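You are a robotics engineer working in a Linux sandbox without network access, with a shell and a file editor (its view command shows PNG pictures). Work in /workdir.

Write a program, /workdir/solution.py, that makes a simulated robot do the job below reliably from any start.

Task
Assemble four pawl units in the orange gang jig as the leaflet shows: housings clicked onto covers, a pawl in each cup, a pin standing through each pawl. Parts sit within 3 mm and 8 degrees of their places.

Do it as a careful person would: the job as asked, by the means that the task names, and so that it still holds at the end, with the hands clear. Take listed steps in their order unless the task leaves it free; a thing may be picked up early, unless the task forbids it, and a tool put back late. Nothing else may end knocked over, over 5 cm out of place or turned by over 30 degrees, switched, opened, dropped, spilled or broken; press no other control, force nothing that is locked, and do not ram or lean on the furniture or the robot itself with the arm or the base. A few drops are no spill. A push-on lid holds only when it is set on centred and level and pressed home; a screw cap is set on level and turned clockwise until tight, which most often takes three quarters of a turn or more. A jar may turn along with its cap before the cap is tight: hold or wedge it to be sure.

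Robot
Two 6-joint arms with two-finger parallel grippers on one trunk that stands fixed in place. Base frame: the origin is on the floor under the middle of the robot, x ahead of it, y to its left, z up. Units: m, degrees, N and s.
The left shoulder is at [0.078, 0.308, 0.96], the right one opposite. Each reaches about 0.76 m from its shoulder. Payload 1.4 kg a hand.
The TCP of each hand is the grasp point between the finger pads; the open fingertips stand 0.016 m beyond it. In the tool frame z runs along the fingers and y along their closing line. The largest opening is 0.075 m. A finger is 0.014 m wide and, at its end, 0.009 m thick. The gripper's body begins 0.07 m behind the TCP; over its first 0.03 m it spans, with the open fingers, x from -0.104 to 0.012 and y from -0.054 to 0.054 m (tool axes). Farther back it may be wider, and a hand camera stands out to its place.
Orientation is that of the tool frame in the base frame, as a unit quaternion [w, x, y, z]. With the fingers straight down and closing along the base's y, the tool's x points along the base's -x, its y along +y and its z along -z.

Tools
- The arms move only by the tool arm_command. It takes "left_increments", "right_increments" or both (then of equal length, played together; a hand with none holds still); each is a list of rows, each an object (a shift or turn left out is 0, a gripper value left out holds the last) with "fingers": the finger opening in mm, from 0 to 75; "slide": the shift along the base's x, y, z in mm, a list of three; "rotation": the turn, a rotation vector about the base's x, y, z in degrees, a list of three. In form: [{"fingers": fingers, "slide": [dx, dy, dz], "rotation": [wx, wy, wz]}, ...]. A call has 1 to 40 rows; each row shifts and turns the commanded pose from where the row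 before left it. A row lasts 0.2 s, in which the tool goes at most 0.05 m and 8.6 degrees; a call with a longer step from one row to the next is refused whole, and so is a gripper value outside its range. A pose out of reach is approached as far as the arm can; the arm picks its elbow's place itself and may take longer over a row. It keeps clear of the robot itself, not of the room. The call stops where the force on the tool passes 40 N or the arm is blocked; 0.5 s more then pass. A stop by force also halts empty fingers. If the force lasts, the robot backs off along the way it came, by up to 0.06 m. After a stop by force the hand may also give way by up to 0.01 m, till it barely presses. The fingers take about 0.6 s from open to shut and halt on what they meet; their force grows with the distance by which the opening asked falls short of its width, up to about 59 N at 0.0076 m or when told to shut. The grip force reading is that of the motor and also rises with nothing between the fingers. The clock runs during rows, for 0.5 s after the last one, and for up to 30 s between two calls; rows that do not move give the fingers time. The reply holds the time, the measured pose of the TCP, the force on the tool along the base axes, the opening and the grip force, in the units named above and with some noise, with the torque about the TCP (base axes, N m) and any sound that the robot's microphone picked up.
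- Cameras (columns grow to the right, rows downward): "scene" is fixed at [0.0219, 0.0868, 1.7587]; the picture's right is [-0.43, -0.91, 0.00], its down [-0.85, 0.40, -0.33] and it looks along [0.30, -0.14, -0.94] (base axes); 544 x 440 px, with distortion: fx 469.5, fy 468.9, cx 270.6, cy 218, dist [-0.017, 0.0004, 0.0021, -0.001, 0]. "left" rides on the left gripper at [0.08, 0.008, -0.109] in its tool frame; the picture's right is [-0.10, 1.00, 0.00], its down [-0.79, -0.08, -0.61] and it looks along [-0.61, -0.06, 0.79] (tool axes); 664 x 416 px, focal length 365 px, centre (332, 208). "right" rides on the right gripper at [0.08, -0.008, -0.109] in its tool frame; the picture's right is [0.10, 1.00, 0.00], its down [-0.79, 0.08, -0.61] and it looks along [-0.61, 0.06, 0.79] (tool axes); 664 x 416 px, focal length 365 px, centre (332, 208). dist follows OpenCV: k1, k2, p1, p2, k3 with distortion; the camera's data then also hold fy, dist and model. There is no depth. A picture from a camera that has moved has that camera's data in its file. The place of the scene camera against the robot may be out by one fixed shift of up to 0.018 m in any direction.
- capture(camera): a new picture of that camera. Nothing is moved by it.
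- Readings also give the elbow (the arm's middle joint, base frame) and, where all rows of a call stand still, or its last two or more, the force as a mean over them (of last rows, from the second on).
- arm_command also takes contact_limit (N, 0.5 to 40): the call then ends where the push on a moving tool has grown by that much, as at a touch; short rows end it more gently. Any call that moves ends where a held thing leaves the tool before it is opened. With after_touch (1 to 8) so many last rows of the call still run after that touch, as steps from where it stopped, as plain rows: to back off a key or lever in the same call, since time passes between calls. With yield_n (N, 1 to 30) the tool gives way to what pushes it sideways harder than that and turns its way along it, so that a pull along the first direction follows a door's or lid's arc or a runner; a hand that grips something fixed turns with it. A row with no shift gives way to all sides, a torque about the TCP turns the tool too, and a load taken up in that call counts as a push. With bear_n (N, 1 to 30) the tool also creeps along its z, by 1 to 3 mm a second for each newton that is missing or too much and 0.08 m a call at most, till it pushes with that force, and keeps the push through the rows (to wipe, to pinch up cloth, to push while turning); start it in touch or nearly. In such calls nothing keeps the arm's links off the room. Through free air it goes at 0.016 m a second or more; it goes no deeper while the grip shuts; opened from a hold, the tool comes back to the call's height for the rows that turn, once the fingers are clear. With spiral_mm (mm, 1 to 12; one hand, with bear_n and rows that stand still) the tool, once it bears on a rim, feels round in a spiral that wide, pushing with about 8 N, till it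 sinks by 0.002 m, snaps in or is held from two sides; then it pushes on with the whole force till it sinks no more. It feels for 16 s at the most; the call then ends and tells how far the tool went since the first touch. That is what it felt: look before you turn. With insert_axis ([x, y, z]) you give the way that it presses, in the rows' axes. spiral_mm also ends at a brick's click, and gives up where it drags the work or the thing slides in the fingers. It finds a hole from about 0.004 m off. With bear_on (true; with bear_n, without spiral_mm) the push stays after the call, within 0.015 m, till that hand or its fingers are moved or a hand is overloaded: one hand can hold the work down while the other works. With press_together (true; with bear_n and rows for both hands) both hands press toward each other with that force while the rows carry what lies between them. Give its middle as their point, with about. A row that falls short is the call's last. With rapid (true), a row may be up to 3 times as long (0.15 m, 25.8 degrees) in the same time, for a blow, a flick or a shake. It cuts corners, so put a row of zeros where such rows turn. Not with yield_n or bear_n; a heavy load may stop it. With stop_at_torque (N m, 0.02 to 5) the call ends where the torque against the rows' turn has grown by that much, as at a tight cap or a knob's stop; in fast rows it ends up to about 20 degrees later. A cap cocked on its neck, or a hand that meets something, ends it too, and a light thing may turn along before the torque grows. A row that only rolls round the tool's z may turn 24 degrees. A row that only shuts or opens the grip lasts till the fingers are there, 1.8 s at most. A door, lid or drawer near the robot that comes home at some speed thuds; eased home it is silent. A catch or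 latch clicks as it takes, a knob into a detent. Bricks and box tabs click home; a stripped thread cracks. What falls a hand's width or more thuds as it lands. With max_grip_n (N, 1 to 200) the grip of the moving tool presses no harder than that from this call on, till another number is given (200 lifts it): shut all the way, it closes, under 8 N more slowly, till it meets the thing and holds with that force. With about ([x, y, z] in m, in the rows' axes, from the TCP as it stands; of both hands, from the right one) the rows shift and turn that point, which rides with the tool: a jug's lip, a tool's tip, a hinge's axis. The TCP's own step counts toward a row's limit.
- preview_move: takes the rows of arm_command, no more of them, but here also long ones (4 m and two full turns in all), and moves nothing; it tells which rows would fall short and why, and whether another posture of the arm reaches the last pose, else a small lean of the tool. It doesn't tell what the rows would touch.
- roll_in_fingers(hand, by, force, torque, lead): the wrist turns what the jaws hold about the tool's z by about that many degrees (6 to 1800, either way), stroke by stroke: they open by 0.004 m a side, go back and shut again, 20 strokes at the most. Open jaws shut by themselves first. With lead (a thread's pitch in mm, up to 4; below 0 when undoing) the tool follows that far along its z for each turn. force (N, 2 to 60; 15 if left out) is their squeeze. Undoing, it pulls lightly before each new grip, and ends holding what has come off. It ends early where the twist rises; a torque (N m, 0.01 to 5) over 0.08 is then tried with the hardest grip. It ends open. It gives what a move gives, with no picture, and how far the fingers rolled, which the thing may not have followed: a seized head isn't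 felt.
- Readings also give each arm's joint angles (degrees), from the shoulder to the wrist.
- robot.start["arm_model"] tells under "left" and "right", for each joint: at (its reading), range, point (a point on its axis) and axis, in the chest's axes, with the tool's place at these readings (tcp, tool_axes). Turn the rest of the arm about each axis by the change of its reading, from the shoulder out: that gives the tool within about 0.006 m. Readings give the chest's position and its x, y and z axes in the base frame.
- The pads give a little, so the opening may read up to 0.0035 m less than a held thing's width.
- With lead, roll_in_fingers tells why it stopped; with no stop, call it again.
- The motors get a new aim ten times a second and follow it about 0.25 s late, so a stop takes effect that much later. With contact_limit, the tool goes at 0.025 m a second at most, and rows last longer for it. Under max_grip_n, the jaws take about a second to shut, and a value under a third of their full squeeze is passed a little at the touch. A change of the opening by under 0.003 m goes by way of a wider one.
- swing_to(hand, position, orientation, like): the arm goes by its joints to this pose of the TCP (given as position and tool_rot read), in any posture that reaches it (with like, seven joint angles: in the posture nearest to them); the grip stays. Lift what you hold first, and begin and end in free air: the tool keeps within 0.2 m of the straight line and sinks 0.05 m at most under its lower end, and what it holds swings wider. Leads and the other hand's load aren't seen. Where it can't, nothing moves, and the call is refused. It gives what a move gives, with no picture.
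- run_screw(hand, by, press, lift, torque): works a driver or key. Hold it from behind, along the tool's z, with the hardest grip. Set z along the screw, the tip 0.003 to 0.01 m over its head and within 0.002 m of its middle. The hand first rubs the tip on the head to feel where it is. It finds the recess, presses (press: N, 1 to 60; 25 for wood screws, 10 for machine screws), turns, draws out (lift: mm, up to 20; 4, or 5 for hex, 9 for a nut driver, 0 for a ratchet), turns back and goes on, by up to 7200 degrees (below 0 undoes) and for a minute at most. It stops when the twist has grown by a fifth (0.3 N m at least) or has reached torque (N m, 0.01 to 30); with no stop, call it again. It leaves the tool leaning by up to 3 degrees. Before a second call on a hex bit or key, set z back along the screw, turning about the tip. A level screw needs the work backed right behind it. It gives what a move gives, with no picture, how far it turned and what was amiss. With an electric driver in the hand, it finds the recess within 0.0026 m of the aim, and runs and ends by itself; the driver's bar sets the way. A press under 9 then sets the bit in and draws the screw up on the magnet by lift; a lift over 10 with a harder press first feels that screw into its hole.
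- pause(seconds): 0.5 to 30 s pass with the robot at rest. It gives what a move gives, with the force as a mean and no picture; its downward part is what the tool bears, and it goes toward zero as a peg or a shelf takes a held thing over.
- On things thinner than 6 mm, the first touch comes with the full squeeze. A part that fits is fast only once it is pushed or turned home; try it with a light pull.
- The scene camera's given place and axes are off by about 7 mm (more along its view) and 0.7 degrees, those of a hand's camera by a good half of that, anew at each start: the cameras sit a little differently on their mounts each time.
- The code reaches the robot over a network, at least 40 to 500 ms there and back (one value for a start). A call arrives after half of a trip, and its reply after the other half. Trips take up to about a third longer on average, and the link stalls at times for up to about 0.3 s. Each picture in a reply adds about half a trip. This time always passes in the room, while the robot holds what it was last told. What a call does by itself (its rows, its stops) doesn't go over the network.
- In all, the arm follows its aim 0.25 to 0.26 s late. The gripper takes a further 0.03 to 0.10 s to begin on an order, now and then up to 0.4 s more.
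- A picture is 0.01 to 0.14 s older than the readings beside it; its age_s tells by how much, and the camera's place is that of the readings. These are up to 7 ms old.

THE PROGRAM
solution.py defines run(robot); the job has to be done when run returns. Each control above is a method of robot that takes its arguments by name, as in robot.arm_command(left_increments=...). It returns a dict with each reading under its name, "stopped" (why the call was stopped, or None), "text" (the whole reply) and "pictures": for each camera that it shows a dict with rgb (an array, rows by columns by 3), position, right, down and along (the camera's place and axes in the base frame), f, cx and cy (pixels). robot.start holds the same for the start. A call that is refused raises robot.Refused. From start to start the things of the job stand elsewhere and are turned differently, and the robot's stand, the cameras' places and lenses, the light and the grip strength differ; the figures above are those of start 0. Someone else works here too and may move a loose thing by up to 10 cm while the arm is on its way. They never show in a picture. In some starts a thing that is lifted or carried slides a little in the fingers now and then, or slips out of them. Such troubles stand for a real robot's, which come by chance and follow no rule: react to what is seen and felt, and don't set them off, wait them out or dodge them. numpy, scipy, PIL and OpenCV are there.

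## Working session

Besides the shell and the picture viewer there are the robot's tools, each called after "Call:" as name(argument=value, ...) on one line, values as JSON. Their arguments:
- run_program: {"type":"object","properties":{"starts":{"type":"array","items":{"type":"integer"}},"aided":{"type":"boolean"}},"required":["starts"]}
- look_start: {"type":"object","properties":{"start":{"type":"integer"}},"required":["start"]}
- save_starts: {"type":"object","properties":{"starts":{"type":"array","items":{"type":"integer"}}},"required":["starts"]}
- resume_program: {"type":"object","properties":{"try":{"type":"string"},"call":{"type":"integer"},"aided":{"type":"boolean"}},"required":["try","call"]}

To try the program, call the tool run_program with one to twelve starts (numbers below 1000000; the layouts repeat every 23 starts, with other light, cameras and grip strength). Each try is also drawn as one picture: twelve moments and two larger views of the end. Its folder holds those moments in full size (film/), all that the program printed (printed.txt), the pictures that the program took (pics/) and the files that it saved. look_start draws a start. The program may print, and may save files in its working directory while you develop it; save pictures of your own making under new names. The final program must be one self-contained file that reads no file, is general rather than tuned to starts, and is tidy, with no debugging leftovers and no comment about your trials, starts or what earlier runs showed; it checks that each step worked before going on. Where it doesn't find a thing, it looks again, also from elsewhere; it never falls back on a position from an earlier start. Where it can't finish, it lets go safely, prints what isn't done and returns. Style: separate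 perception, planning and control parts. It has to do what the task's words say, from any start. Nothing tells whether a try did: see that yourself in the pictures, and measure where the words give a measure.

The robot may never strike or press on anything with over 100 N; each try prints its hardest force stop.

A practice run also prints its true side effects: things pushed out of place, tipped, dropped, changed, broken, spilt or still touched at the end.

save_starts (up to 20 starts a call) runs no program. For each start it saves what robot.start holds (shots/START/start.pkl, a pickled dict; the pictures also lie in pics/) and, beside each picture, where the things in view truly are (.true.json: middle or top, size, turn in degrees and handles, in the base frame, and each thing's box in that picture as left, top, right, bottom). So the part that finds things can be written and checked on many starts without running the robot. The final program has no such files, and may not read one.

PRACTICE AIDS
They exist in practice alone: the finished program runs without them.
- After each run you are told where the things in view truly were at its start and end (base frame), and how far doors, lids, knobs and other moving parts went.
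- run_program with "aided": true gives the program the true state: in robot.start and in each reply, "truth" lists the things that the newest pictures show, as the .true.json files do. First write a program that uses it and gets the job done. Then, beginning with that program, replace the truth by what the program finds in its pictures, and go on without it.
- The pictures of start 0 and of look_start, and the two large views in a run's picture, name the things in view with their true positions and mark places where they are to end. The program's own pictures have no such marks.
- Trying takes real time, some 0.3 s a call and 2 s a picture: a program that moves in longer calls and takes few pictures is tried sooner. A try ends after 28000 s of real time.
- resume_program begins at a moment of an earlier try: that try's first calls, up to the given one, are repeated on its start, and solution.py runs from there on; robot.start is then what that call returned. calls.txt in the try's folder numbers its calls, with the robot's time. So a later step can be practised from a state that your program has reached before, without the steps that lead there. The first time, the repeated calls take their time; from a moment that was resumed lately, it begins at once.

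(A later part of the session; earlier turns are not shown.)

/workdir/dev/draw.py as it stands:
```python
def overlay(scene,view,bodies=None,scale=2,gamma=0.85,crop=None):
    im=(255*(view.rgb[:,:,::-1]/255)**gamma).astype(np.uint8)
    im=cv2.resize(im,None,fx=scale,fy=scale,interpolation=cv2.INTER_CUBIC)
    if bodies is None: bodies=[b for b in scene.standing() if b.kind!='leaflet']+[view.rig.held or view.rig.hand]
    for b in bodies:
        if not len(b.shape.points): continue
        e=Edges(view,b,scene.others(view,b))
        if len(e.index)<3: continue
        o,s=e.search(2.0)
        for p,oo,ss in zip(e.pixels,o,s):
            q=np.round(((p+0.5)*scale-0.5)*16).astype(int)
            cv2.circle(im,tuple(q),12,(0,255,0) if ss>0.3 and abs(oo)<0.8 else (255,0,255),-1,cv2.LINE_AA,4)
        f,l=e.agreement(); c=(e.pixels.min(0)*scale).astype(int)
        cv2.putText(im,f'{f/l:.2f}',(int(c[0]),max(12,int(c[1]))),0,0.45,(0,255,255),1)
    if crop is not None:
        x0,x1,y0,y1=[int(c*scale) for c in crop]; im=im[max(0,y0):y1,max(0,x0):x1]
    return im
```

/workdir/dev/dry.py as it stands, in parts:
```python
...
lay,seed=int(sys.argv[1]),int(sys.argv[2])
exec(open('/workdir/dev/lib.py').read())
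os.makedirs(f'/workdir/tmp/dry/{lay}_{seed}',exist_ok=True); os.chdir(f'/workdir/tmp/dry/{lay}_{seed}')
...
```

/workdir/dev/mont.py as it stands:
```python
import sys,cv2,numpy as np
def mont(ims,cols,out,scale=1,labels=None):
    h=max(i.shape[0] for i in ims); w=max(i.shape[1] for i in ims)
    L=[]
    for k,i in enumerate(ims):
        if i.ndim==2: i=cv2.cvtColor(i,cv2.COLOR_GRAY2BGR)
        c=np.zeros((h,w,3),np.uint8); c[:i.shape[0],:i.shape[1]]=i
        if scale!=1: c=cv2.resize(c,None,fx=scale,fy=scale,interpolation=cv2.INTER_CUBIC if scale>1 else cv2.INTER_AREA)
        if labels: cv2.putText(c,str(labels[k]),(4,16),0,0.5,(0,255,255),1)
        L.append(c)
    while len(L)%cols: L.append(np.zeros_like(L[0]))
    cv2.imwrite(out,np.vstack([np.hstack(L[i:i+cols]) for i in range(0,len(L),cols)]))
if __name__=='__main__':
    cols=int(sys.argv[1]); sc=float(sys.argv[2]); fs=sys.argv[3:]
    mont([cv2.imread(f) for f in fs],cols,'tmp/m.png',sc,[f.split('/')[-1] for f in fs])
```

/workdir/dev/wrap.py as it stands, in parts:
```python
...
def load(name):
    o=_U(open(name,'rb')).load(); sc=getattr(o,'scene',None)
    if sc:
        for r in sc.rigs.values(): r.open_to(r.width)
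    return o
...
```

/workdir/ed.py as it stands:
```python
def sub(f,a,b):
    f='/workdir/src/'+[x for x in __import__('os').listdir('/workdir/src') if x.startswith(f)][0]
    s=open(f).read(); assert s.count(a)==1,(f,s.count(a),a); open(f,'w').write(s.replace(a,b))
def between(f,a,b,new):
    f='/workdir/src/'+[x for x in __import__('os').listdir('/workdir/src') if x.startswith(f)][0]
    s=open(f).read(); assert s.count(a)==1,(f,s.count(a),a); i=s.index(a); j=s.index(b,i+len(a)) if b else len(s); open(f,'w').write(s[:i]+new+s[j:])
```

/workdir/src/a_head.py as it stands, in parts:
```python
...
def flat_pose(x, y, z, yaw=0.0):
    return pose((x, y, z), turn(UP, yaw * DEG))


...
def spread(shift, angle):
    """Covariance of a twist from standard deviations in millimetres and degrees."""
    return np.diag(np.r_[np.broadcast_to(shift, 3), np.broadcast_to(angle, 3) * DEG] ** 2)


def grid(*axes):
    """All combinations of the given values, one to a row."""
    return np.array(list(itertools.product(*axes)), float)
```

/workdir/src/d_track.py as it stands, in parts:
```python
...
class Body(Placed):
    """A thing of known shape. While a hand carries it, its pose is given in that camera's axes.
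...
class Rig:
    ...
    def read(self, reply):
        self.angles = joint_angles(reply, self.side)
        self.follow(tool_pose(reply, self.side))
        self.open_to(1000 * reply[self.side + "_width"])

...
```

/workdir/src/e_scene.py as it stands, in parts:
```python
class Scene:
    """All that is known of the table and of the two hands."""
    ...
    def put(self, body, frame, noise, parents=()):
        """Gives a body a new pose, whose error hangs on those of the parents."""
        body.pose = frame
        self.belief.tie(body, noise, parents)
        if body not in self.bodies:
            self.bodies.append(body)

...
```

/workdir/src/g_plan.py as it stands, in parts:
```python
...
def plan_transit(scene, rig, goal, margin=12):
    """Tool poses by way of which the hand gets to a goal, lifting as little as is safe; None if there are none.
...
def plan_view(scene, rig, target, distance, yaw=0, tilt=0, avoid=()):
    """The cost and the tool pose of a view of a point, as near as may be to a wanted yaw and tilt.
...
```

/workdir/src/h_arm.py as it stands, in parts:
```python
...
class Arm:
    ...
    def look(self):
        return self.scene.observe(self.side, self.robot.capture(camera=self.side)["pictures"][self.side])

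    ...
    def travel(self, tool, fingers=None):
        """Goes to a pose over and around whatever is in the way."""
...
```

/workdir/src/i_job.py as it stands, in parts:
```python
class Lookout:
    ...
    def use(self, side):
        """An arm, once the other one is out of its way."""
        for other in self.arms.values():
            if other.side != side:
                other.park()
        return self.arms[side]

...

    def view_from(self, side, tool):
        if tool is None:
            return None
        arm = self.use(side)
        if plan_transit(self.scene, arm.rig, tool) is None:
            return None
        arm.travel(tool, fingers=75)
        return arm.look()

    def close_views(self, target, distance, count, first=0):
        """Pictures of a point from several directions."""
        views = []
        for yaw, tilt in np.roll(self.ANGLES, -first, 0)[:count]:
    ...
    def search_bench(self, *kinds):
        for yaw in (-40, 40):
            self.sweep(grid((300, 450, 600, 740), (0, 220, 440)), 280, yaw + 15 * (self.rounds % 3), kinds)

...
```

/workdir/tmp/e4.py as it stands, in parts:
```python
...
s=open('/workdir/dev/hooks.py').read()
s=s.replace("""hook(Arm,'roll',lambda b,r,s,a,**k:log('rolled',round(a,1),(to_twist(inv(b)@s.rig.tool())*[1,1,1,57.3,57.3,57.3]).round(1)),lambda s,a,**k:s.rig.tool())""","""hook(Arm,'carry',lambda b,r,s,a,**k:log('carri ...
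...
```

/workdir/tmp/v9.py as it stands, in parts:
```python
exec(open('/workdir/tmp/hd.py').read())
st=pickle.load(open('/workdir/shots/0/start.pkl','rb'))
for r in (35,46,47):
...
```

```bash
cd /workdir && cat > tmp/e91.py <<'EOF'
from ed import *
sub("i_", """    def view_from(self, side, tool):
        if tool is None:
            return None
        arm = self.use(side)
        if plan_transit(self.scene, arm.rig, tool) is None:
            return None
        arm.travel(tool, fingers=75)
        return arm.look()
""", """    def view_from(self, side, tool):
        \"\"\"A picture from a tool pose; None if there is no such pose or the arm doesn't get there.\"\"\"
        if tool is None:
            return None
        arm = self.use(side)
        try:
            arm.travel(tool, fingers=75)
        except Trouble as trouble:
            print("A picture is left out: %s." % trouble)
            return None
        return arm.look()
""")
sub("i_", "grid((300, 450, 600, 740), (0, 220, 440))", "grid((240, 360, 490, 620, 740), (0, 220, 440))")
EOF
PYTHONPATH=. python3 tmp/e91.py && cat mk.sh dev/lib.py && cat > tmp/pv.py <<'EOF'
import sys
exec(open('/workdir/dev/lib.py').read())
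start=pickle.load(open('/workdir/shots/0/start.pkl','rb'))
sc=Scene(start)
sc.put(Body('leaflet',flat_pose(800,900,0)),flat_pose(800,900,0),spread(0.1,0.01))
sc.bench=lambda: np.array([[180,-700],[900,700]])
for d,yaw in ((165,0),(280,-40),(280,40),(340,0)):
    print('dist',d,'yaw',yaw)
    for x in (200,240,300,360,490,620,700,740):
        print(x,' '.join('%5.1f'%plan_view(sc,sc.rigs['left'],np.array([x,y,0.]),d,yaw)[0] for y in (-100,0,60,120,220,308,380,440,550)))
EOF
export OMP_NUM_THREADS=1 OPENBLAS_NUM_THREADS=1; ./mk.sh; python3 tmp/pv.py
```

```text
#!/bin/bash
# mk.sh [experiment]: build solution.py; with an experiment file, add the development wrapper
cd /workdir; cat src/*.py > solution.py
if [ -n "$1" ]; then cat dev/draw.py dev/wrap.py dev/hooks.py "$@" >> solution.py; fi
python3 -m py_compile solution.py && wc -l solution.py
import sys,pickle,os,glob,json,time
sys.path.insert(0,'/workdir/dev')
for _f in sorted(glob.glob('/workdir/src/*.py')):
    exec(compile(open(_f).read(),_f,'exec'))
from mont import mont
np.set_printoptions(precision=2,suppress=True,linewidth=170)
exec(open('/workdir/dev/draw.py').read())
2852 solution.py
dist 165 yaw 0
200   1.9   1.9   1.9   1.9   1.9   1.9   1.9   1.9   1.9
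240   1.1   1.0   1.0   1.0   1.0   1.0   1.0   1.0   1.0
300   0.0   0.0   0.0   0.0   0.0   0.0   0.0   0.0   0.0
360   0.2   0.0   0.0   0.0   0.0   0.0   0.0   0.0   0.0
490   2.4   1.0   0.2   0.2   0.0   0.0   0.0   0.0   0.2
620   6.3   4.0   3.1   2.2   1.9   1.9   1.9   2.2   3.2
700  10.7   8.1   6.1   4.9   4.0   4.0   4.0   4.3   6.2
740   inf   8.3   8.2   6.4   6.1   6.1   6.1   6.1   8.2
dist 280 yaw -40
200   1.7   1.4   1.1   1.1   1.1   1.1   1.1   1.1   1.1
240   0.4   0.3   0.3   0.3   0.3   0.3   0.3   0.3   0.3
300   0.2   0.0   0.0   0.0   0.0   0.0   0.0   0.0   0.0
360   0.3   0.0   0.0   0.0   0.0   0.0   0.0   0.0   0.0
490   1.0   0.3   0.3   0.3   0.0   0.0   0.0   0.0   0.3
620   3.2   2.3   1.1   1.0   1.0   1.0   1.1   1.4   2.6
700   4.9   3.4   3.1   2.3   2.3   2.3   2.6   2.7   4.4
740   6.1   4.1   4.1   3.5   3.5   3.2   3.6   4.1   5.0
dist 280 yaw 40
200   1.4   1.4   1.4   1.4   1.4   1.4   1.4   1.4   1.4
240   0.3   0.3   0.3   0.3   0.3   0.3   0.3   0.3   0.3
300   0.0   0.0   0.0   0.0   0.0   0.0   0.0   0.0   0.0
360   0.5   0.0   0.0   0.0   0.0   0.0   0.0   0.0   0.0
490   2.9   0.8   0.3   0.0   0.0   0.0   0.0   0.0   0.3
620   5.0   3.2   2.6   1.4   1.1   1.0   1.0   1.0   1.6
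700   6.8   5.0   4.1   3.2   2.6   2.3   2.3   2.3   3.2
740   8.0   5.9   5.0   4.4   3.5   3.2   3.2   3.3   4.1
dist 340 yaw 0
200   1.6   1.2   1.1   1.1   1.3   1.6   1.3   1.2   1.1
240   0.3   0.0   0.0   0.0   0.2   0.2   0.2   0.0   0.0
300   0.2   0.0   0.0   0.0   0.0   0.0   0.0   0.0   0.0
360   0.3   0.0   0.0   0.0   0.0   0.0   0.0   0.0   0.0
490   1.1   0.2   0.2   0.2   0.2   0.1   0.2   0.2   0.2
620   2.4   1.9   1.0   1.0   1.0   1.0   1.0   1.0   1.0
700   4.1   2.4   2.2   2.2   1.9   1.9   1.9   2.2   2.2
740   4.6   3.6   3.1   2.2   2.2   2.2   2.2   2.2   3.3
```

```bash
cd /workdir && export OMP_NUM_THREADS=1 OPENBLAS_NUM_THREADS=1; (for a in "20 1" "16 1 /workdir/runs/038_start39/state.pkl"; do MAXT=4 python3 dev/dry.py $a; done > tmp/dryA.txt 2>&1 &) ; (for a in "3 1" "17 1 /workdir/runs/038_start40/state.pkl"; do MAXT=4 python3 dev/dry.py $a; done > tmp/dryB.txt 2>&1 &); cat src/b_shape.py; sed -n 1,120p src/c_models.py
```

```text
# ============================================================================
# Models
# ============================================================================

def arc(x, y, radius, first, last, count):
    angles = np.linspace(first, last, count) * DEG
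    return np.c_[x + radius * np.cos(angles), y + radius * np.sin(angles)]


def circle(x, y, radius, sides=24):
    return arc(x, y, radius, 0, 360, sides + 1)[:-1]


def box(x0, x1, y0, y1):
    return np.array([[x0, y0], [x1, y0], [x1, y1], [x0, y1]], float)


class Solid:
    """A counter-clockwise outline lofted from z0 to z1; a bore removes material instead.

    `rim` names the picture cue that marks its top edge, `side` the cue of its silhouette;
    `marked` limits both to so many of the outline's first sides.
    """

    def __init__(self, outline, z0, z1, top=None, rim=None, side=None, bore=False, marked=None):
        top = outline if top is None else top
        self.low = np.c_[outline, np.full(len(outline), z0)]
        self.high = np.c_[top, np.broadcast_to(z1, len(top))]
        self.rim, self.side, self.bore, self.marked = rim, side, bore, marked

    def edges(self):
        """Yields (from, to, normal of one face, normal of the other, cue, is a rim)."""
        low, high = self.low, self.high
        low_next, high_next = np.roll(low, -1, 0), np.roll(high, -1, 0)
        faces = unit(np.cross(low_next + high_next - low - high, high + high_next - low - low_next))
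        if self.bore:
            faces = -faces
        for i, face in enumerate(faces[:self.marked]):
            if self.rim or self.side:
                yield high[i], high_next[i], face, UP, self.rim or self.side, bool(self.rim)
            if self.side:
                yield low[i], low_next[i], face, -UP, self.side, False
                yield low[i], high[i], face, faces[i - 1], self.side, False

    def skin(self, spacing):
        """Points on the solid's side faces."""
        points = []
        for share in np.linspace(0, 1, int(np.ptp(np.r_[self.low, self.high][:, 2]) / spacing) + 2):
            ring = self.low + share * (self.high - self.low)
            for start, end in zip(ring, np.roll(ring, -1, 0)):
                count = int(np.linalg.norm(end - start) / spacing) + 1
                points.append(np.linspace(start, end, count, endpoint=False))
        return np.vstack(points)


def thinned(points, spacing):
    return points[np.unique(np.round(points / spacing), axis=0, return_index=True)[1]]


class Shape:
    """A rigid model: a distance field for sight lines and clearance, and edges to find it by.

    Its silhouette doesn't show in front of a shape of the same `shade`.
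    """

    def __init__(self, solids, voxel, spacing, shade=None):
        self.solids, self.voxel, self.spacing, self.shade = solids, voxel, spacing, shade
        self.corners = np.vstack([ring for s in solids if not s.bore for ring in (s.low, s.high)])
        self.low = self.corners.min(0) - 2 * voxel
        self.high = self.corners.max(0) + 2 * voxel
        self.middle = (self.low + self.high) / 2
        self.radius = np.linalg.norm(self.corners - self.middle, axis=1).max()
        self.small = self.radius < 20
        self.skin = thinned(np.vstack([s.skin(2 * spacing) for s in solids if not s.bore]), 2 * spacing)
        self.field = ndimage.distance_transform_edt(self._voxels() == 0, voxel).astype(np.float32)
        self._sample_edges()

    def _voxels(self):
        voxels = np.zeros(np.ceil((self.high - self.low) / self.voxel).astype(int)[::-1] + 1, np.uint8)
        for solid in self.solids:
            z0, z1 = solid.low[0, 2], solid.high[:, 2].min()
            for k, layer in enumerate(voxels):
                share = (self.low[2] + k * self.voxel - z0) / (z1 - z0)
                if -1e-6 <= share <= 1 + solid.bore * self.voxel / (z1 - z0):
                    outline = (solid.low + share * (solid.high - solid.low) - self.low)[:, :2]
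                    cells = np.round(outline / self.voxel * 16).astype(np.int32)
                    cv2.fillPoly(layer, [cells], int(not solid.bore), shift=4)
        return voxels

    def _sample_edges(self):
        rows, cues = [], []
        for solid in self.solids:
            for start, end, first, second, cue, rim in solid.edges():
                length = np.linalg.norm(end - start)
                count = max(1, round(length / self.spacing))
                for share in (np.arange(count) + 0.5) / count:
                    rows.append(np.r_[start + share * (end - start), unit(end - start),
                                      first, second, rim, length / count])
                    cues.append(cue)
        table = np.array(rows).reshape(-1, 14)
        beside = table[:, :3] + 1.6 * self.voxel * (table[:, 6:9] * (1, 1, 0) - 0.5 * UP)
        open_air = (table[:, 12] == 0) | (self.distance(beside) > 0)
        table, self.cues = table[open_air], np.array(cues)[open_air]
        self.points, self.tangents, self.first, self.second = np.split(table[:, :12], 4, axis=1)
        self.rim, self.length = table[:, 12] > 0, table[:, 13]

    def distance(self, points):
        """Distance of points from the shape, to about half a voxel; zero inside it."""
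        cells = (points - self.low) / self.voxel
        near = np.clip(cells, 0, np.array(self.field.shape[::-1]) - 1)
        x, y, z = np.moveaxis((near + 0.5).astype(int), -1, 0)
        return np.hypot(self.field[z, y, x], np.linalg.norm(cells - near, axis=-1) * self.voxel)

    def bounds(self):
        return self.low, self.high

    def lumps(self):
        """The corners of each solid."""
        return [np.r_[solid.low, solid.high] for solid in self.solids if not solid.bore]

    def meets(self, eye, directions, far):
        """The distances at which rays from `eye` meet the shape; `far` where they don't before that."""
        with np.errstate(divide="ignore", invalid="ignore"):
            a, b = ((corner - eye) / directions for corner in self.bounds())
        reach = np.maximum(np.minimum(a, b).max(1), 0)
        leave = np.minimum(np.maximum(a, b).min(1), far)
        rays, distances = np.nonzero(leave > reach)[0], far.copy()
        while len(rays):
            steps = np.minimum(reach[rays] + np.arange(6)[:, None] * self.voxel, leave[rays])
            free = self.distance(eye + steps[..., None] * directions[rays])
            distances[rays] = np.where(free == 0, steps, far[rays]).min(0)
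            reach[rays] = steps[-1] + np.maximum(free[-1] - self.voxel, self.voxel)
            rays = rays[(free > 0).all(0) & (reach[rays] < leave[rays])]
        return distances


class Jaws(Shape):
    """The hand in its tool frame. It is modelled at one opening and stretched to any other."""

    GAP = 6.0
    stretch = 0.0

    def opened(self, width):
        jaws = copy.copy(self)
        jaws.stretch = (width - self.GAP) / 2
        jaws.points, jaws.skin = jaws.stretched(self.points), jaws.stretched(self.skin)
        jaws.radius = self.radius + jaws.stretch
        return jaws

    def stretched(self, points):
        return points + np.sign(points) * LEFT * self.stretch

    def lumps(self):
        return [self.stretched(corners) for corners in super().lumps()]

    def distance(self, points):
        side = points[..., 1:2]
        return super().distance(points - np.sign(side) * np.minimum(np.abs(side), self.stretch) * LEFT)

    def bounds(self):
        return self.low - self.stretch * LEFT, self.high + self.stretch * LEFT


# The jig and the parts share their axes when assembled: x runs to the far, wavy edge, and the
# origin of a cover or housing lies on its post's axis, level with its lowest point.
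PARTS = ("cover", "housing", "pawl", "pin")
PLATE = 15.9
STATIONS = ((52, -50), (52, 50), (-52, -50), (-52, 50))
SLOTS = (-66, -22, 22, 66)
RACK_FLOOR = 8
BOLT = (14, 82)
CUP = (-25.45, 16.97)
BODY_RADIUS = 29.03
BORE_TOPS = {"cover": 13.7, "housing": 34.35}
LUGS = ((39.9, 32.0), (34.7, 32.0), (30.5, -32.0), (11.87, -32.0), (-23.4, -21.88))
WAVE = np.c_[[33.3, 35.8, 37.5, 38.9, 39.9, 40.6, 40.6, 40.3, 40.3, 40.9, 41.7, 43.1, 44.3, 44.0],
             [-29, -25.5, -21.4, -16.3, -10.2, -3.1, 4.1, 10.2, 16.3, 19.4, 21.9, 24.4, 27, 29]]
PAWL_FLANK = np.array([(8.9, 1.5), (7.5, 2.4), (4.2, 4.2), (1.6, 5.7), (-1.8, 5.9), (-4.3, 7.55),
                       (-5.73, 7.5), (-5.0, 3.4), (-5.7, 1.75)])
PAWL_CORNERS = ((9.57, 0, 0), (-5.73, 7.5, 0), (-5.73, -7.5, 0))
PAWL_PLATE, PAWL_HEIGHT = 3.16, 9.52
PIN_LENGTH = 25.0
# The bench top (near right corner, far left corner) from the pin rack that is bolted to it.
BENCH = ((-300, -350), (410, 750))
# Where each part rests: covers and housings above the table, pawls and pins above the housing's origin.
SEATS = {"cover": PLATE + 1.5, "housing": PLATE + 20.8, "pawl": 9.3, "pin": 3.8}

# A way to hold a part: the tool's pose in the part's axes as the fingers begin to close and once they
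# have squared it up, the width between the pads, and a point of the part that they centre.
Grasp = collections.namedtuple("Grasp", "pose settled width pinch cost")

# Sections of a finger as it shows in pictures: z, back, front, and the inner and outer face beyond half the opening.
FINGER = ((-60, -80, 6.45, 5.1, 25), (-52.9, -72.1, 6.45, 5.1, 25),
          (-10.2, -27.9, 5.9, 0.54, 7.54), (16, -6.3, 6, 0, 2.7))


def finger_solids(sections, opening):
    for sign in (1, -1):
        rings = [box(back, front, *sorted(sign * (opening / 2 + np.array(faces))))
                 for _, back, front, *faces in sections]
        for k in range(len(rings) - 1):
            yield Solid(rings[k], sections[k][0], sections[k + 1][0], rings[k + 1],
                        side="finger" if k else None)


def hand_shape():
    palm = Solid(box(-104, 12, -29, 29), -75, -57)
    return Jaws([*finger_solids(FINGER, Jaws.GAP), palm], 0.8, 1.5, "dark")


def jig_shape():
    solids = [Solid(box(-101.85, 101.85, -99.9, 99.9), 0, PLATE - 0.7, rim="orange")]
    upright = functools.partial(Solid, z0=PLATE - 0.7, side="on orange")
    solids += [upright(circle(x, y, 3.8, 16), z1=PLATE + 0.8) for x, y in grid((-94, 94), (-92, 92))]
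    for x, y in STATIONS:
        solids += [
            upright(circle(x, y, 12.8), z1=PLATE + 14),
            upright(box(x + 13.3, x + 20.75, y - 11.7, y + 11.7), z1=PLATE + 13.4),
            upright(circle(x - 27.67, y + 18.44, 3.08, 12), z1=PLATE + 19.7, rim="white"),
            Solid(circle(x, y, 8.58), PLATE + 14, PLATE + 29.6, side="any"),
            Solid(circle(x, y, 8.58), PLATE + 29.6, PLATE + 34.8, circle(x, y, 5.3), rim="white")]
        for guide in ((x + 21.17, y + 32.2), (x + 21.17, y - 32.2)):
            solids += [
                upright(circle(*guide, 2.41, 12), z1=PLATE + 22.4),
                Solid(circle(*guide, 2.41, 12), PLATE + 22.4, PLATE + 27.9, circle(*guide, 0.5, 12),
                      side="any")]
    return Shape(solids, 0.9, 1.5)


def bolted_strip():
    bolts = [Solid(circle(BOLT[0], y, 4, 16), 7.2, 8.6, side="dark") for y in (-BOLT[1], BOLT[1])]
    return [Solid(box(-19.87, 19.87, -87.93, 87.93), 0, 7.2, rim="blue"), *bolts]


def strip_shape():
    solids = bolted_strip() + [Solid(box(-19.3, 19.3, -87.3, 87.3), 7, 8)]
    for y in SLOTS:
        solids += [Solid(circle(0, y, 4.5, 16), 8, 16, side="any"), Solid(circle(0, y, 1.2, 8), 16, 20)]
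    return Shape(solids, 0.5, 1.5)


def rack_shape():
    solids = bolted_strip() + [Solid(box(-8, 8, -80, 80), 7.2, 16.8, rim="any")]
    solids += [Solid(circle(0, y, 2.25, 12), RACK_FLOOR, 16.8, rim="blue", bore=True) for y in SLOTS]
    return Shape(solids, 0.5, 1.5)


def leaflet_shape():
    """The stand, with the origin in the middle of its front foot."""
    foot = Solid(np.roll(box(0, 30, -210, 210), 2, 0), 0, 1, rim="white", marked=3)
    return Shape([Solid(box(8, 193, -202, 202), 0, 267, box(92, 101, -202, 202)), foot], 4, 8)


def lug_solids(places, z0, z1, around=(0, 0), side=None):
    for x, y in places:
        outward = unit((0, y) if x > 0 else np.subtract((x, y), around))
        heading = np.arctan2(outward[1], outward[0]) / DEG
        end = arc(x, y, 2.3, heading - 90, heading + 90, 7)
        yield Solid(np.vstack([end[0] - 3.2 * outward, end, end[-1] - 3.2 * outward]), z0, z1, rim="white", side=side)
        yield Solid(circle(x, y, 0.86, 6), z0, z1, rim="white", bore=True)


def shell_solids(z0, z1, lip_z0, lip_heights):
    """The plate that cover and housing share, and its wavy edge."""
    heights = np.interp(WAVE[:, 1], np.linspace(-29, 29, 5), lip_heights)
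    yield Solid(np.vstack([arc(0, 0, BODY_RADIUS - 1, 90, 270, 25), WAVE * (1, 0.965) - (1.5, 0)]), z0, z1)
    yield Solid(np.vstack([WAVE, WAVE[::-1] - (2, 0)]), lip_z0, np.r_[heights, heights[::-1]],
                rim="white", marked=len(WAVE) - 1)


def wall_outline(left_end, right_end):
    outer, inner = (np.vstack([[(left_end, r)], arc(0, 0, r, 90, 270, 25), [(right_end, -r)]])
                    for r in (BODY_RADIUS, BODY_RADIUS - 1.5))
    return np.vstack([outer, inner[::-1]])


def cover_shape():
    return Shape([*shell_solids(11.5, 13.7, 13.5, (15.6, 16.7, 17.0, 16.6, 17.8)),
                  Solid(wall_outline(44, 33), 11.5, 18.4, rim="white", marked=26),
                  *lug_solids((*LUGS, (-20.07, 25.07)), 15.3, 18.3),
                  Solid(circle(0, 0, 9.65), 11, 13.7, rim="white", bore=True)], 0.5, 1.2, "pale")
```

```bash
cd /workdir && cat src/d_track.py
```

```text
# ============================================================================
# Perception
# ============================================================================

# Weights of red, green and blue; the least of their sums falls off toward the outside of each kind of edge.
CUES = {"white": [(0.1, 0.45, 0.45)], "orange": [(1, 0, 0)], "blue": [(0, 0, 1)], "dark": [(-0.2, -0.4, -0.4)],
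        "grey": [(0.5, 0, -1), (-1, 0, 0.5)], "on orange": [(-1, 0, 0)], "any": [(0.33, 0.33, 0.33)],
        "neutral": [(1, 0, -1), (-1, 0, 1)], "pale": [(1, 0, 0), (0, 0, 1)],
        "finger": [(1, -0.7, -0.7), (-0.6, 0, 0.2)]}


class Values:
    """Estimated numbers."""

    def __init__(self, values):
        self.values = np.array(values, float)
        self.size = self.values.size

    def nudge(self, change):
        self.values = self.values + change.reshape(self.values.shape)


class Placed:
    """Something with an estimated pose."""

    size = 6

    def __init__(self, frame):
        self.pose = frame

    def nudge(self, change):
        self.pose = self.pose @ from_twist(change)


class Body(Placed):
    """A thing of known shape. While a hand carries it, its pose is given in that camera's axes.

    A `loose` one may be moved by others, a `buried` one is out of sight, and `misses` counts the
    latest pictures in a row that should have shown it and did not.
    """

    buried, misses = False, 0

    def __init__(self, kind, frame, carrier=None):
        super().__init__(frame)
        self.kind, self.shape, self.carrier, self.loose = kind, shape_of(kind), carrier, kind in PARTS

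    @property
    def small(self):
        return self.shape.small

    @property
    def missable(self):
        """Whether a picture can tell that it is gone; a pin is too faint for that."""
        return self.loose and self.kind != "pin"

    @property
    def least_share(self):
        """How much of its outline a picture must bear out to show it."""
        return 0.4 if self.missable else 0.24

    @property
    def middle(self):
        return apply(self.pose, self.shape.middle)


class Belief:
    """One joint Gaussian over the errors of all that is estimated."""

    def __init__(self):
        self.nodes, self.cov = [], np.zeros((0, 0))

    def span(self, *nodes):
        starts = dict(zip(self.nodes, np.cumsum([0] + [node.size for node in self.nodes])))
        return np.concatenate([starts[node] + np.arange(node.size) for node in nodes])

    def of(self, *nodes):
        span = self.span(*nodes)
        return self.cov[np.ix_(span, span)]

    def tie(self, node, noise, parents=()):
        """Makes a node's error the sum of noise and of its parents' errors, each through a matrix."""
        if node not in self.nodes:
            self.nodes.append(node)
            self.cov = np.pad(self.cov, (0, node.size))
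        rows, own = np.zeros((node.size, len(self.cov))), self.span(node)
        for parent, matrix in parents:
            rows[:, self.span(parent)] += matrix
        cross = rows @ self.cov
        self.cov[own], self.cov[:, own] = cross, cross.T
        self.cov[np.ix_(own, own)] = cross @ rows.T + noise

    def loosen(self, node, noise):
        self.tie(node, noise, [(node, np.eye(node.size))])

    def fade(self, node, kept, deviations):
        """Forgets all but a share of what is known of each of a node's values."""
        node.values = node.values * kept.reshape(node.values.shape)
        self.tie(node, np.diag(np.square(deviations) * (1 - kept ** 2)), [(node, np.diag(kept))])

    def drop(self, node):
        own = self.span(node)
        self.cov = np.delete(np.delete(self.cov, own, 0), own, 1)
        self.nodes.remove(node)

    def update(self, nodes, information, pull):
        """Takes in a measurement of some nodes, given in information form."""
        span = self.span(*nodes)
        gain = self.cov[:, span] @ np.linalg.inv(np.eye(len(span)) + information @ self.of(*nodes))
        self.cov = self.cov - gain @ information @ self.cov[span]
        self.cov = (self.cov + self.cov.T) / 2
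        nudge_all(self.nodes, gain @ pull)

    def measure(self, nodes, rows, residuals, deviations):
        weighted = np.transpose(rows) / np.square(deviations)
        self.update(nodes, weighted @ rows, weighted @ residuals)


def nudge_all(nodes, change):
    for node, part in zip(nodes, np.split(change, np.cumsum([node.size for node in nodes]))):
        node.nudge(part)


def camera_pose(picture):
    return pose(1000 * np.asarray(picture["position"], float),
                orthogonal(np.c_[picture["right"], picture["down"], picture["along"]]))


def tool_pose(reply, side):
    return pose(1000 * np.asarray(reply[side + "_position"], float),
                Rotation.from_quat(np.roll(reply[side + "_tool_rot"], -1)).as_matrix())


def joint_angles(reply, side):
    return np.delete(reply[side + "_joint angles"], 2) * DEG


class Rig:
    """Where a hand and its camera truly are, given what the motors read.

    Each link is off its motor by an offset, a sag under load, a share of the gear's play and a
    remainder that wanders as the arm moves. Every picture refines these, and also the `bloom`:
    by how many pixels this camera shows each kind of edge too far out and, last, by how many
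    millimetres the fingers are wider open than they read.
    """

    PLAY = 0.145 * DEG
    WANDER = np.array([0.08, 0.1, 0.1, 0.15, 0.15, 0.15]) * DEG

    def __init__(self, belief, start, side):
        self.belief, self.side, self.chain = belief, side, Chain(start, side)
        self.outward = np.sign(self.chain.points[0, 1])
        self.mount = inv(tool_pose(start, side)) @ camera_pose(start["pictures"][side])
        self.hand = Body("hand", inv(self.mount), side)
        self.errors = Values([np.zeros(6), np.zeros(6), (1, 0, 0, 0, 0.7, 0.7), np.zeros(6)])
        self.table, self.bloom = Values([740.0]), Values(np.zeros(len(CUES) + 1))
        self.angles, self.play = joint_angles(start, side), np.zeros(6)
        self.joints = self.chain.fitted(tool_pose(start, side), self.angles)
        self.held, self.grasp, self.sureness, self.sightings = None, None, 0.0, []
        deviations = np.r_[np.full(6, 2 * DEG), np.full(6, 0.3 * DEG), np.full(6, 0.3), self.WANDER]
        belief.tie(self.errors, np.diag(deviations ** 2))
        belief.tie(self.table, np.diag([12.0 ** 2]))
        belief.tie(self.bloom, 0.35 ** 2 * np.eye(self.bloom.size))
        lever = adjoint(self.mount)
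        belief.tie(self.hand, lever @ spread(4.5, 0.4) @ lever.T)
        self.open_to(1000 * start[side + "_width"])

    def open_to(self, width):
        self.width, self.hand.shape = width, shape_of("hand").opened(width)

    def read(self, reply):
        self.angles = joint_angles(reply, self.side)
        self.follow(tool_pose(reply, self.side))
        self.open_to(1000 * reply[self.side + "_width"])

    def follow(self, read_tool):
        joints = self.chain.fitted(read_tool, self.angles)
        travel = np.abs(joints - self.joints) / DEG
        self.joints, self.play = joints, self.play_at(joints)
        self.unsettle(np.exp(-travel / 3 - np.linalg.norm(travel) / 40))

    def unsettle(self, kept):
        """Forgets all but a share of what is known of the wandering remainder."""
        self.belief.fade(self.errors, np.r_[np.ones(18), np.broadcast_to(kept, 6)], np.tile(self.WANDER, 4))

    def play_at(self, joints):
        return np.clip(self.play - (joints - self.joints), -self.PLAY, self.PLAY)

    def causes(self, joints):
        return np.array([np.ones(6), self.chain.loads(joints), self.play_at(joints), np.ones(6)])

    def links(self, joints):
        return joints + (self.errors.values * self.causes(joints)).sum(0)

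    def tool(self, joints=None):
        return raised(self.chain.forward(self.links(self.joints if joints is None else joints)),
                      -self.table.values[0])

    def camera(self):
        return self.tool() @ inv(self.hand.pose)

    def camera_parents(self):
        """How the camera's pose hangs on what is estimated."""
        links = self.links(self.joints)
        points, axes = self.chain.screws(links)
        to_camera = adjoint(self.hand.pose @ inv(self.chain.forward(links)))
        by_link = to_camera @ np.c_[np.cross(points, axes), axes].T
        return [(self.errors, np.hstack([by_link * cause for cause in self.causes(self.joints)])),
                (self.table, -to_camera[:, 2:3]), (self.hand, -adjoint(self.hand.pose))]

    def rough_postures(self, tools):
        """What the motors would read with the hand at many poses, to within a degree."""
        return self.chain.inverse(raised(tools, self.table.values[0])) + self.joints - self.links(self.joints)

    def rough_tools(self, postures):
        return raised(self.chain.forward(postures - self.joints + self.links(self.joints)), -self.table.values[0])

    def within_limits(self, tools):
        """Poses near the given ones that keep the joints off their limits; not a number beyond the arm's length."""
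        low, high = self.chain.limits
        return self.rough_tools(np.clip(self.rough_postures(tools), low + 2.5 * DEG, high - 2.5 * DEG))

    def posture(self, tool):
        """What the motors will read once the hand has gone from here to this pose."""
        links, joints = self.chain.posture(raised(tool, self.table.values[0])), self.joints
        for _ in range(12):
            joints = joints + links - self.links(joints)
        return joints


def sample(image, pixels):
    pixels = np.asarray(pixels, np.float32)
    return cv2.remap(image, pixels[..., 0], pixels[..., 1], cv2.INTER_LINEAR, borderMode=cv2.BORDER_REPLICATE)


def ramp(values, low, high):
    return np.clip((values - low) / (high - low), 0, 1)


def surroundings(image):
    """An image with its small dark spots filled in."""
    return cv2.morphologyEx(image, cv2.MORPH_CLOSE, np.ones((55, 55), np.uint8))


class View(Placed):
    """One picture of a hand's camera, with that camera's estimated pose."""

    def __init__(self, picture, rig):
        super().__init__(rig.camera())
        self.rig, self.rgb = rig, np.asarray(picture["rgb"], np.float32)
        self.focal = float(picture["f"])
        self.centre = np.array([picture["cx"], picture["cy"]], float) - 0.5
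        self.limit = np.array([self.rgb.shape[1] - 1, 0.76 * self.rgb.shape[0]])
        self.clear = np.ones(self.rgb.shape[:2], bool)
        self.images, self.scores = {}, {}

    def pixels(self, points):
        """Projects points that are given in the camera's axes."""
        return points[..., :2] / np.maximum(points[..., 2:], 1) * self.focal + self.centre

    def project(self, points):
        return self.pixels(apply(inv(self.pose), points))

    def inside(self, pixels, margin=0):
        """Whether pixels lie in the part of the picture that the palm leaves free."""
        return np.all((pixels >= margin) & (pixels <= self.limit - margin), axis=-1)

    def shows(self, pixels):
        column, row = np.moveaxis(np.clip(pixels, 0, self.limit).astype(int), -1, 0)
        return self.inside(pixels, 2) & self.clear[row, column]

    def to_camera(self, body):
        return body.pose if body.carrier else inv(self.pose) @ body.pose

    def mask_out(self, bodies):
        """Notes which pixels the hand and its load cover."""
        covered = np.zeros(self.rgb.shape[:2], np.uint8)
        for body in bodies:
            for corners in body.shape.lumps():
                outline = np.clip(self.pixels(apply(body.pose, corners)), -3000, 3000)
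                cv2.fillConvexPoly(covered, cv2.convexHull(np.round(outline).astype(np.int32)), 1)
        self.clear = cv2.dilate(covered, np.ones((9, 9), np.uint8)) == 0

    def cue(self, name, blur=0):
        """A grey picture in which the named material is brighter than what lies around it."""
        if (name, blur) not in self.images:
            self.images[name, blur] = cv2.GaussianBlur(self.cue(name), (0, 0), blur) if blur \
                else np.min([self.rgb @ weights for weights in np.float32(CUES[name])], axis=0)
        return self.images[name, blur]

    def material(self, name):
        """A picture that steps up by about one where the named material begins."""
        if (name, "material") not in self.images:
            colours = cv2.GaussianBlur(self.rgb, (0, 0), 0.7) + 4
            red, green, blue = np.moveaxis(colours, -1, 0)
            if name == "orange":
                image = ramp(red / green, 1.25, 1.5) * ramp(red, 35, 60)
            elif name == "white":
                image = np.log(np.maximum(colours.min(-1), 50))
            elif name == "blue":
                table = (green > 1.2 * red) & (blue > 0.95 * green) & (blue < 1.4 * green) & (green > 40)
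                cast = np.median((blue / green)[table]) if table.any() else 1.15
                image = ramp(blue / green / cast, 1.08, 1.22) * ramp(blue, 45, 70)
            else:
                tint = np.clip(np.maximum(blue - 0.75 * red, red - 1.2 * blue), 0, 120)
                teal = np.log(green / red)
                teal -= np.median(teal[~self.clear])
                table = surroundings(teal)
                image = np.maximum(ramp(tint / (surroundings(tint) + 1), 0.36, 0.22),
                                   ramp(table, 0.08, 0.14) * ramp(teal / np.maximum(table, 0.1), 0.45, 0.25))
                image *= ramp(red / blue, 1.9, 1.6) * ramp(blue, 150, 115)
            self.images[name, "material"] = image.astype(np.float32)
        return self.images[name, "material"]


def first_met(view, points, bodies, beyond=False):
    """The number of the first body on the sight line to each point (in the camera's axes), or past it; else -1."""
    rays, met = unit(points), np.full(len(points), -1)
    far = np.linalg.norm(points, axis=1) + 500 * beyond
    for number, body in enumerate(bodies):
        frame = view.to_camera(body)
        middle, back = apply(frame, body.shape.middle), inv(frame)
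        near = np.nonzero(middle @ middle - (rays @ middle) ** 2 < body.shape.radius ** 2)[0]
        if len(near):
            distances = body.shape.meets(back[:3, 3], rays[near] @ back[:3, :3].T, far[near])
            met[near[distances < far[near]]], far[near] = number, distances
    return met


class Edges:
    """The edge samples of one body that a view shows, about one to three pixels."""

    def __init__(self, view, body, others):
        self.view, self.body = view, body
        shape, frame = body.shape, view.to_camera(body)
        back = frame[:3, :3].T
        points, first, second = apply(frame, shape.points), shape.first @ back, shape.second @ back
        facing_first, facing_second = (first * points).sum(1) < 0, (second * points).sum(1) < 0
        across = np.cross(unit(points), shape.tangents @ back)
        extent = np.linalg.norm(across, axis=1) * shape.length * view.focal / np.maximum(points[:, 2], 1)
        usable = np.where(shape.rim, facing_second, facing_first != facing_second)
        usable &= (points[:, 2] > 15) & view.inside(view.pixels(points), 4)
        index = np.nonzero(usable)[0]
        index = index[np.diff(np.r_[0, np.cumsum(extent[index])] // (1.5 if body.small else 3)) > 0]
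        points, rim, across = points[index], shape.rim[index, None], unit(across[index])
        flank = np.where(rim, shape.first[index] * (1, 1, 0) @ back, first[index] + second[index])
        across *= np.sign((across * flank).sum(1))[:, None]
        lift = 1.3 * shape.voxel
        outer = points + lift * np.where(rim, unit(flank) / 2 + second[index], across)
        keep = first_met(view, outer - lift / 2 * unit(points), [body]) < 0
        keep[keep] = first_met(view, outer[keep] - 1.5 * unit(points[keep]), others) < 0
        if shape.shade:
            beside, outline = points + np.maximum(1.5 * lift, 0.004 * points[:, 2:]) * across, keep & ~rim[:, 0]
            unlike = np.array([other.shape.shade != shape.shade for other in (body, *others)] + [True])
            keep[outline] = unlike[first_met(view, beside[outline], (body, *others), beyond=True)]
        if keep.any() and not body.carrier:
            keep[keep] = view.shows(view.pixels(points[keep]))
        self.index, self.across = index[keep], across[keep] @ back.T
        self.extent = np.maximum(extent[self.index], 1.5 if body.small else 3)
        self.cues = shape.cues[self.index]
        self.project()

    def project(self):
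        """Projects the samples anew; `rows` gives their shift in pixels per twist of the body and bloom."""
        view, shape, frame = self.view, self.body.shape, self.view.to_camera(self.body)
        rotation = frame[:3, :3]
        local = shape.points[self.index]
        points = apply(frame, local)
        self.pixels, self.depth = view.pixels(points), points[:, 2]
        along = view.pixels(points + 0.1 * shape.tangents[self.index] @ rotation.T) - self.pixels
        outward = view.pixels(points + 0.1 * self.across @ rotation.T) - self.pixels
        normals = unit(along[:, ::-1] * (1, -1))
        self.normals = normals * np.where((normals * outward).sum(1) < 0, -1, 1)[:, None]
        scaled = self.normals * view.focal / points[:, 2:]
        by_point = np.c_[scaled, -(scaled * points[:, :2]).sum(1) / self.depth] @ rotation
        self.rows = np.c_[by_point, np.cross(local, by_point), self.cues[:, None] == np.array(list(CUES)),
                          (self.cues == "finger") * np.sign(local[:, 1]) * by_point[:, 1] / 2]
        self.pixels += (self.rows[:, 6:] @ view.rig.bloom.values)[:, None] * self.normals

    def greys(self, pixels, blur=0):
        """Each sample's cue at a row of pixels."""
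        greys = np.zeros(pixels.shape[:2], np.float32)
        for cue in set(self.cues):
            greys[self.cues == cue] = sample(self.view.cue(cue, blur), pixels[self.cues == cue])
        return greys

    def slide(self, deviation):
        """Offsets along the normals after the one shift of the whole outline that suits the picture best."""
        steps = np.linspace(-3, 3, 2 * int(min(2 * deviation, 16)) + 1) * deviation
        shifts = grid(steps, steps)
        gain = np.median(self.depth) / self.depth
        blur = 1 if deviation < 10 else 2
        pixels = self.pixels[:, None] + gain[:, None, None] * shifts
        inner, outer = (self.greys(pixels + k * blur * self.normals[:, None], blur) for k in (-1.5, 1.5))
        step = np.clip(8 * (inner - outer) / (np.abs(inner) + np.abs(outer) + 50), -1, 1)
        step[self.cues == "any"] = np.abs(step[self.cues == "any"]) / 2
        merit = self.extent @ step / self.extent.sum() - 0.012 * (shifts ** 2).sum(1) / deviation ** 2
        return gain * (self.normals @ shifts[merit.argmax()]), np.full(len(gain), ramp(merit.max(), 0.1, 0.5))

    def search(self, reach):
        """Offset in pixels along the normal, and strength, of the likeliest edge at each sample."""
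        reach = np.broadcast_to(reach, len(self.index))[:, None]
        half = int(2 * reach.max()) + 6
        offsets = np.arange(-half, half + 1) * 0.5
        line = self.pixels[:, None] + offsets[:, None] * self.normals[:, None]
        sideways = (self.normals[:, ::-1] * (1, -1) * np.minimum(self.extent / 3, 1.5)[:, None])[:, None]
        profile = sum(self.greys(line + k * sideways) for k in (-1, 0, 1)) / 3
        slope = -2 * ndimage.gaussian_filter1d(profile, 1.2, axis=1, order=1)
        slope[self.cues == "any"] = np.abs(slope[self.cues == "any"])
        contrast = slope / (np.abs(ndimage.gaussian_filter1d(profile, 3, axis=1)) + 25)
        peak = (slope >= np.roll(slope, 1, 1)) & (slope > np.roll(slope, -1, 1)) & (np.abs(offsets) <= reach)
        merit = (peak & self.view.inside(line, 1)) * np.sqrt(np.clip(contrast, 0, 0.4)) \
            * np.exp(-(offsets / reach) ** 2)
        rows, best = np.arange(len(line)), np.clip(merit.argmax(1), 1, 2 * half - 1)
        before, at, after = (slope[rows, best + k] for k in (-1, 0, 1))
        fine = np.clip((before - after) / np.minimum(before - 2 * at + after, -1e-6) / 2, -1, 1)
        return offsets[best] + fine / 2, ramp(contrast[rows, best], 0.025, 0.095) * (merit[rows, best] > 0)

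    def agreement(self):
        """The length of edge, in pixels, that the picture bears out, and the length that it should."""
        offsets, strength = self.search(2.0)
        return np.array([np.minimum(1, 2 * strength) * np.exp(-(offsets / 1.2) ** 2) @ self.extent,
                         self.extent.sum()])


class Fit:
    """Trial poses for views and bodies, under which the bodies' edges lie on the pictures'.

    `shares` tells for each body how much of its visible edge was found, `lengths` how long that edge is.
    """

    REACHES = (9, 7, 5, 3.5, 2.5, 2, 2)

    def __init__(self, scene, views, bodies, first_guess=()):
        self.belief = scene.belief
        self.nodes = [*views, *bodies, *dict.fromkeys(view.rig.bloom for view in views)]
        self.prior = self.belief.of(*self.nodes)
        self.state = np.r_[first_guess, np.zeros(len(self.prior) - len(first_guess))]
        self.information, self.pull = np.zeros_like(self.prior), np.zeros(len(self.prior))
        saved, edges = [dict(vars(node)) for node in self.nodes], []
        nudge_all(self.nodes, self.state)
        for step, reach in enumerate(self.REACHES):
            if step in (0, 3):
                edges = [Edges(view, body, scene.others(view, body)) for view in views for body in bodies]
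                edges = [edge for edge in edges if len(edge.index) >= 6]
            self._solve([self._measure(edge, reach, slide=step == 0) for edge in edges], reach)
            self._restore(saved)
            nudge_all(self.nodes, self.state)
            for edge in edges:
                edge.project()
        totals = {body: sum((e.agreement() for e in edges if e.body is body), np.zeros(2)) for body in bodies}
        self.lengths = {body: length for body, (_, length) in totals.items()}
        self.shares = {body: found / max(length, 1) for body, (found, length) in totals.items()}
        self.poses = {body: body.pose for body in bodies}
        self._restore(saved)

    def _restore(self, saved):
        for node, fields in zip(self.nodes, saved):
            vars(node).update(fields)

    def _measure(self, edges, reach, slide):
        starts = dict(zip(self.nodes, np.cumsum([0] + [node.size for node in self.nodes])))
        bloom = edges.view.rig.bloom
        link = np.zeros((6 + bloom.size, len(self.state)))
        link[:6, starts[edges.body] + np.arange(6)] = np.eye(6)
        link[6:, starts[bloom] + np.arange(bloom.size)] = np.eye(bloom.size)
        if not edges.body.carrier:
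            link[:6, starts[edges.view] + np.arange(6)] = -adjoint(inv(edges.view.to_camera(edges.body)))
        deviations = np.sqrt(np.abs((edges.rows @ (link @ self.prior @ link.T) * edges.rows).sum(1)))
        typical = np.percentile(deviations, 70)
        offsets, strength = edges.slide(min(typical, 20)) if slide and typical > 2 \
            else edges.search(np.clip(3 * deviations, 2.5, max(reach, 2.5)))
        weights = strength * edges.extent / 3 / max(1.0, edges.extent.sum() / 600) ** 0.5
        pixel = np.median(edges.depth) / edges.view.focal
        slop = np.diag(np.r_[[pixel] * 3, [pixel / edges.body.shape.radius] * 3, np.ones(bloom.size)] ** 2) / 16
        return link, edges.rows, offsets + edges.rows @ link @ self.state, weights, slop, slide and typical > 2

    def _solve(self, measurements, reach):
        """Robust least squares; `slop` keeps any one outline from counting as exact."""
        for scale in reach * np.array([0.6, 0.4, 0.3, 0.25]):
            self.information, self.pull = np.zeros_like(self.prior), np.zeros(len(self.prior))
            for link, rows, offsets, weights, slop, slid in measurements:
                misfit = (offsets - rows @ link @ self.state) / scale * (not slid)
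                weighted = rows.T * (weights / (1 + misfit ** 2) ** 2 / max(0.5, reach / 4) ** 2)
                soft = link.T @ np.linalg.inv(np.eye(len(link)) + weighted @ rows @ slop * (100 if slid else 1))
                self.information += soft @ weighted @ rows @ link
                self.pull += soft @ weighted @ offsets
            self.state = self.prior @ np.linalg.solve(np.eye(len(self.state)) + self.information @ self.prior,
                                                      self.pull)

    def commit(self):
        self.belief.update(self.nodes, self.information, self.pull)
```

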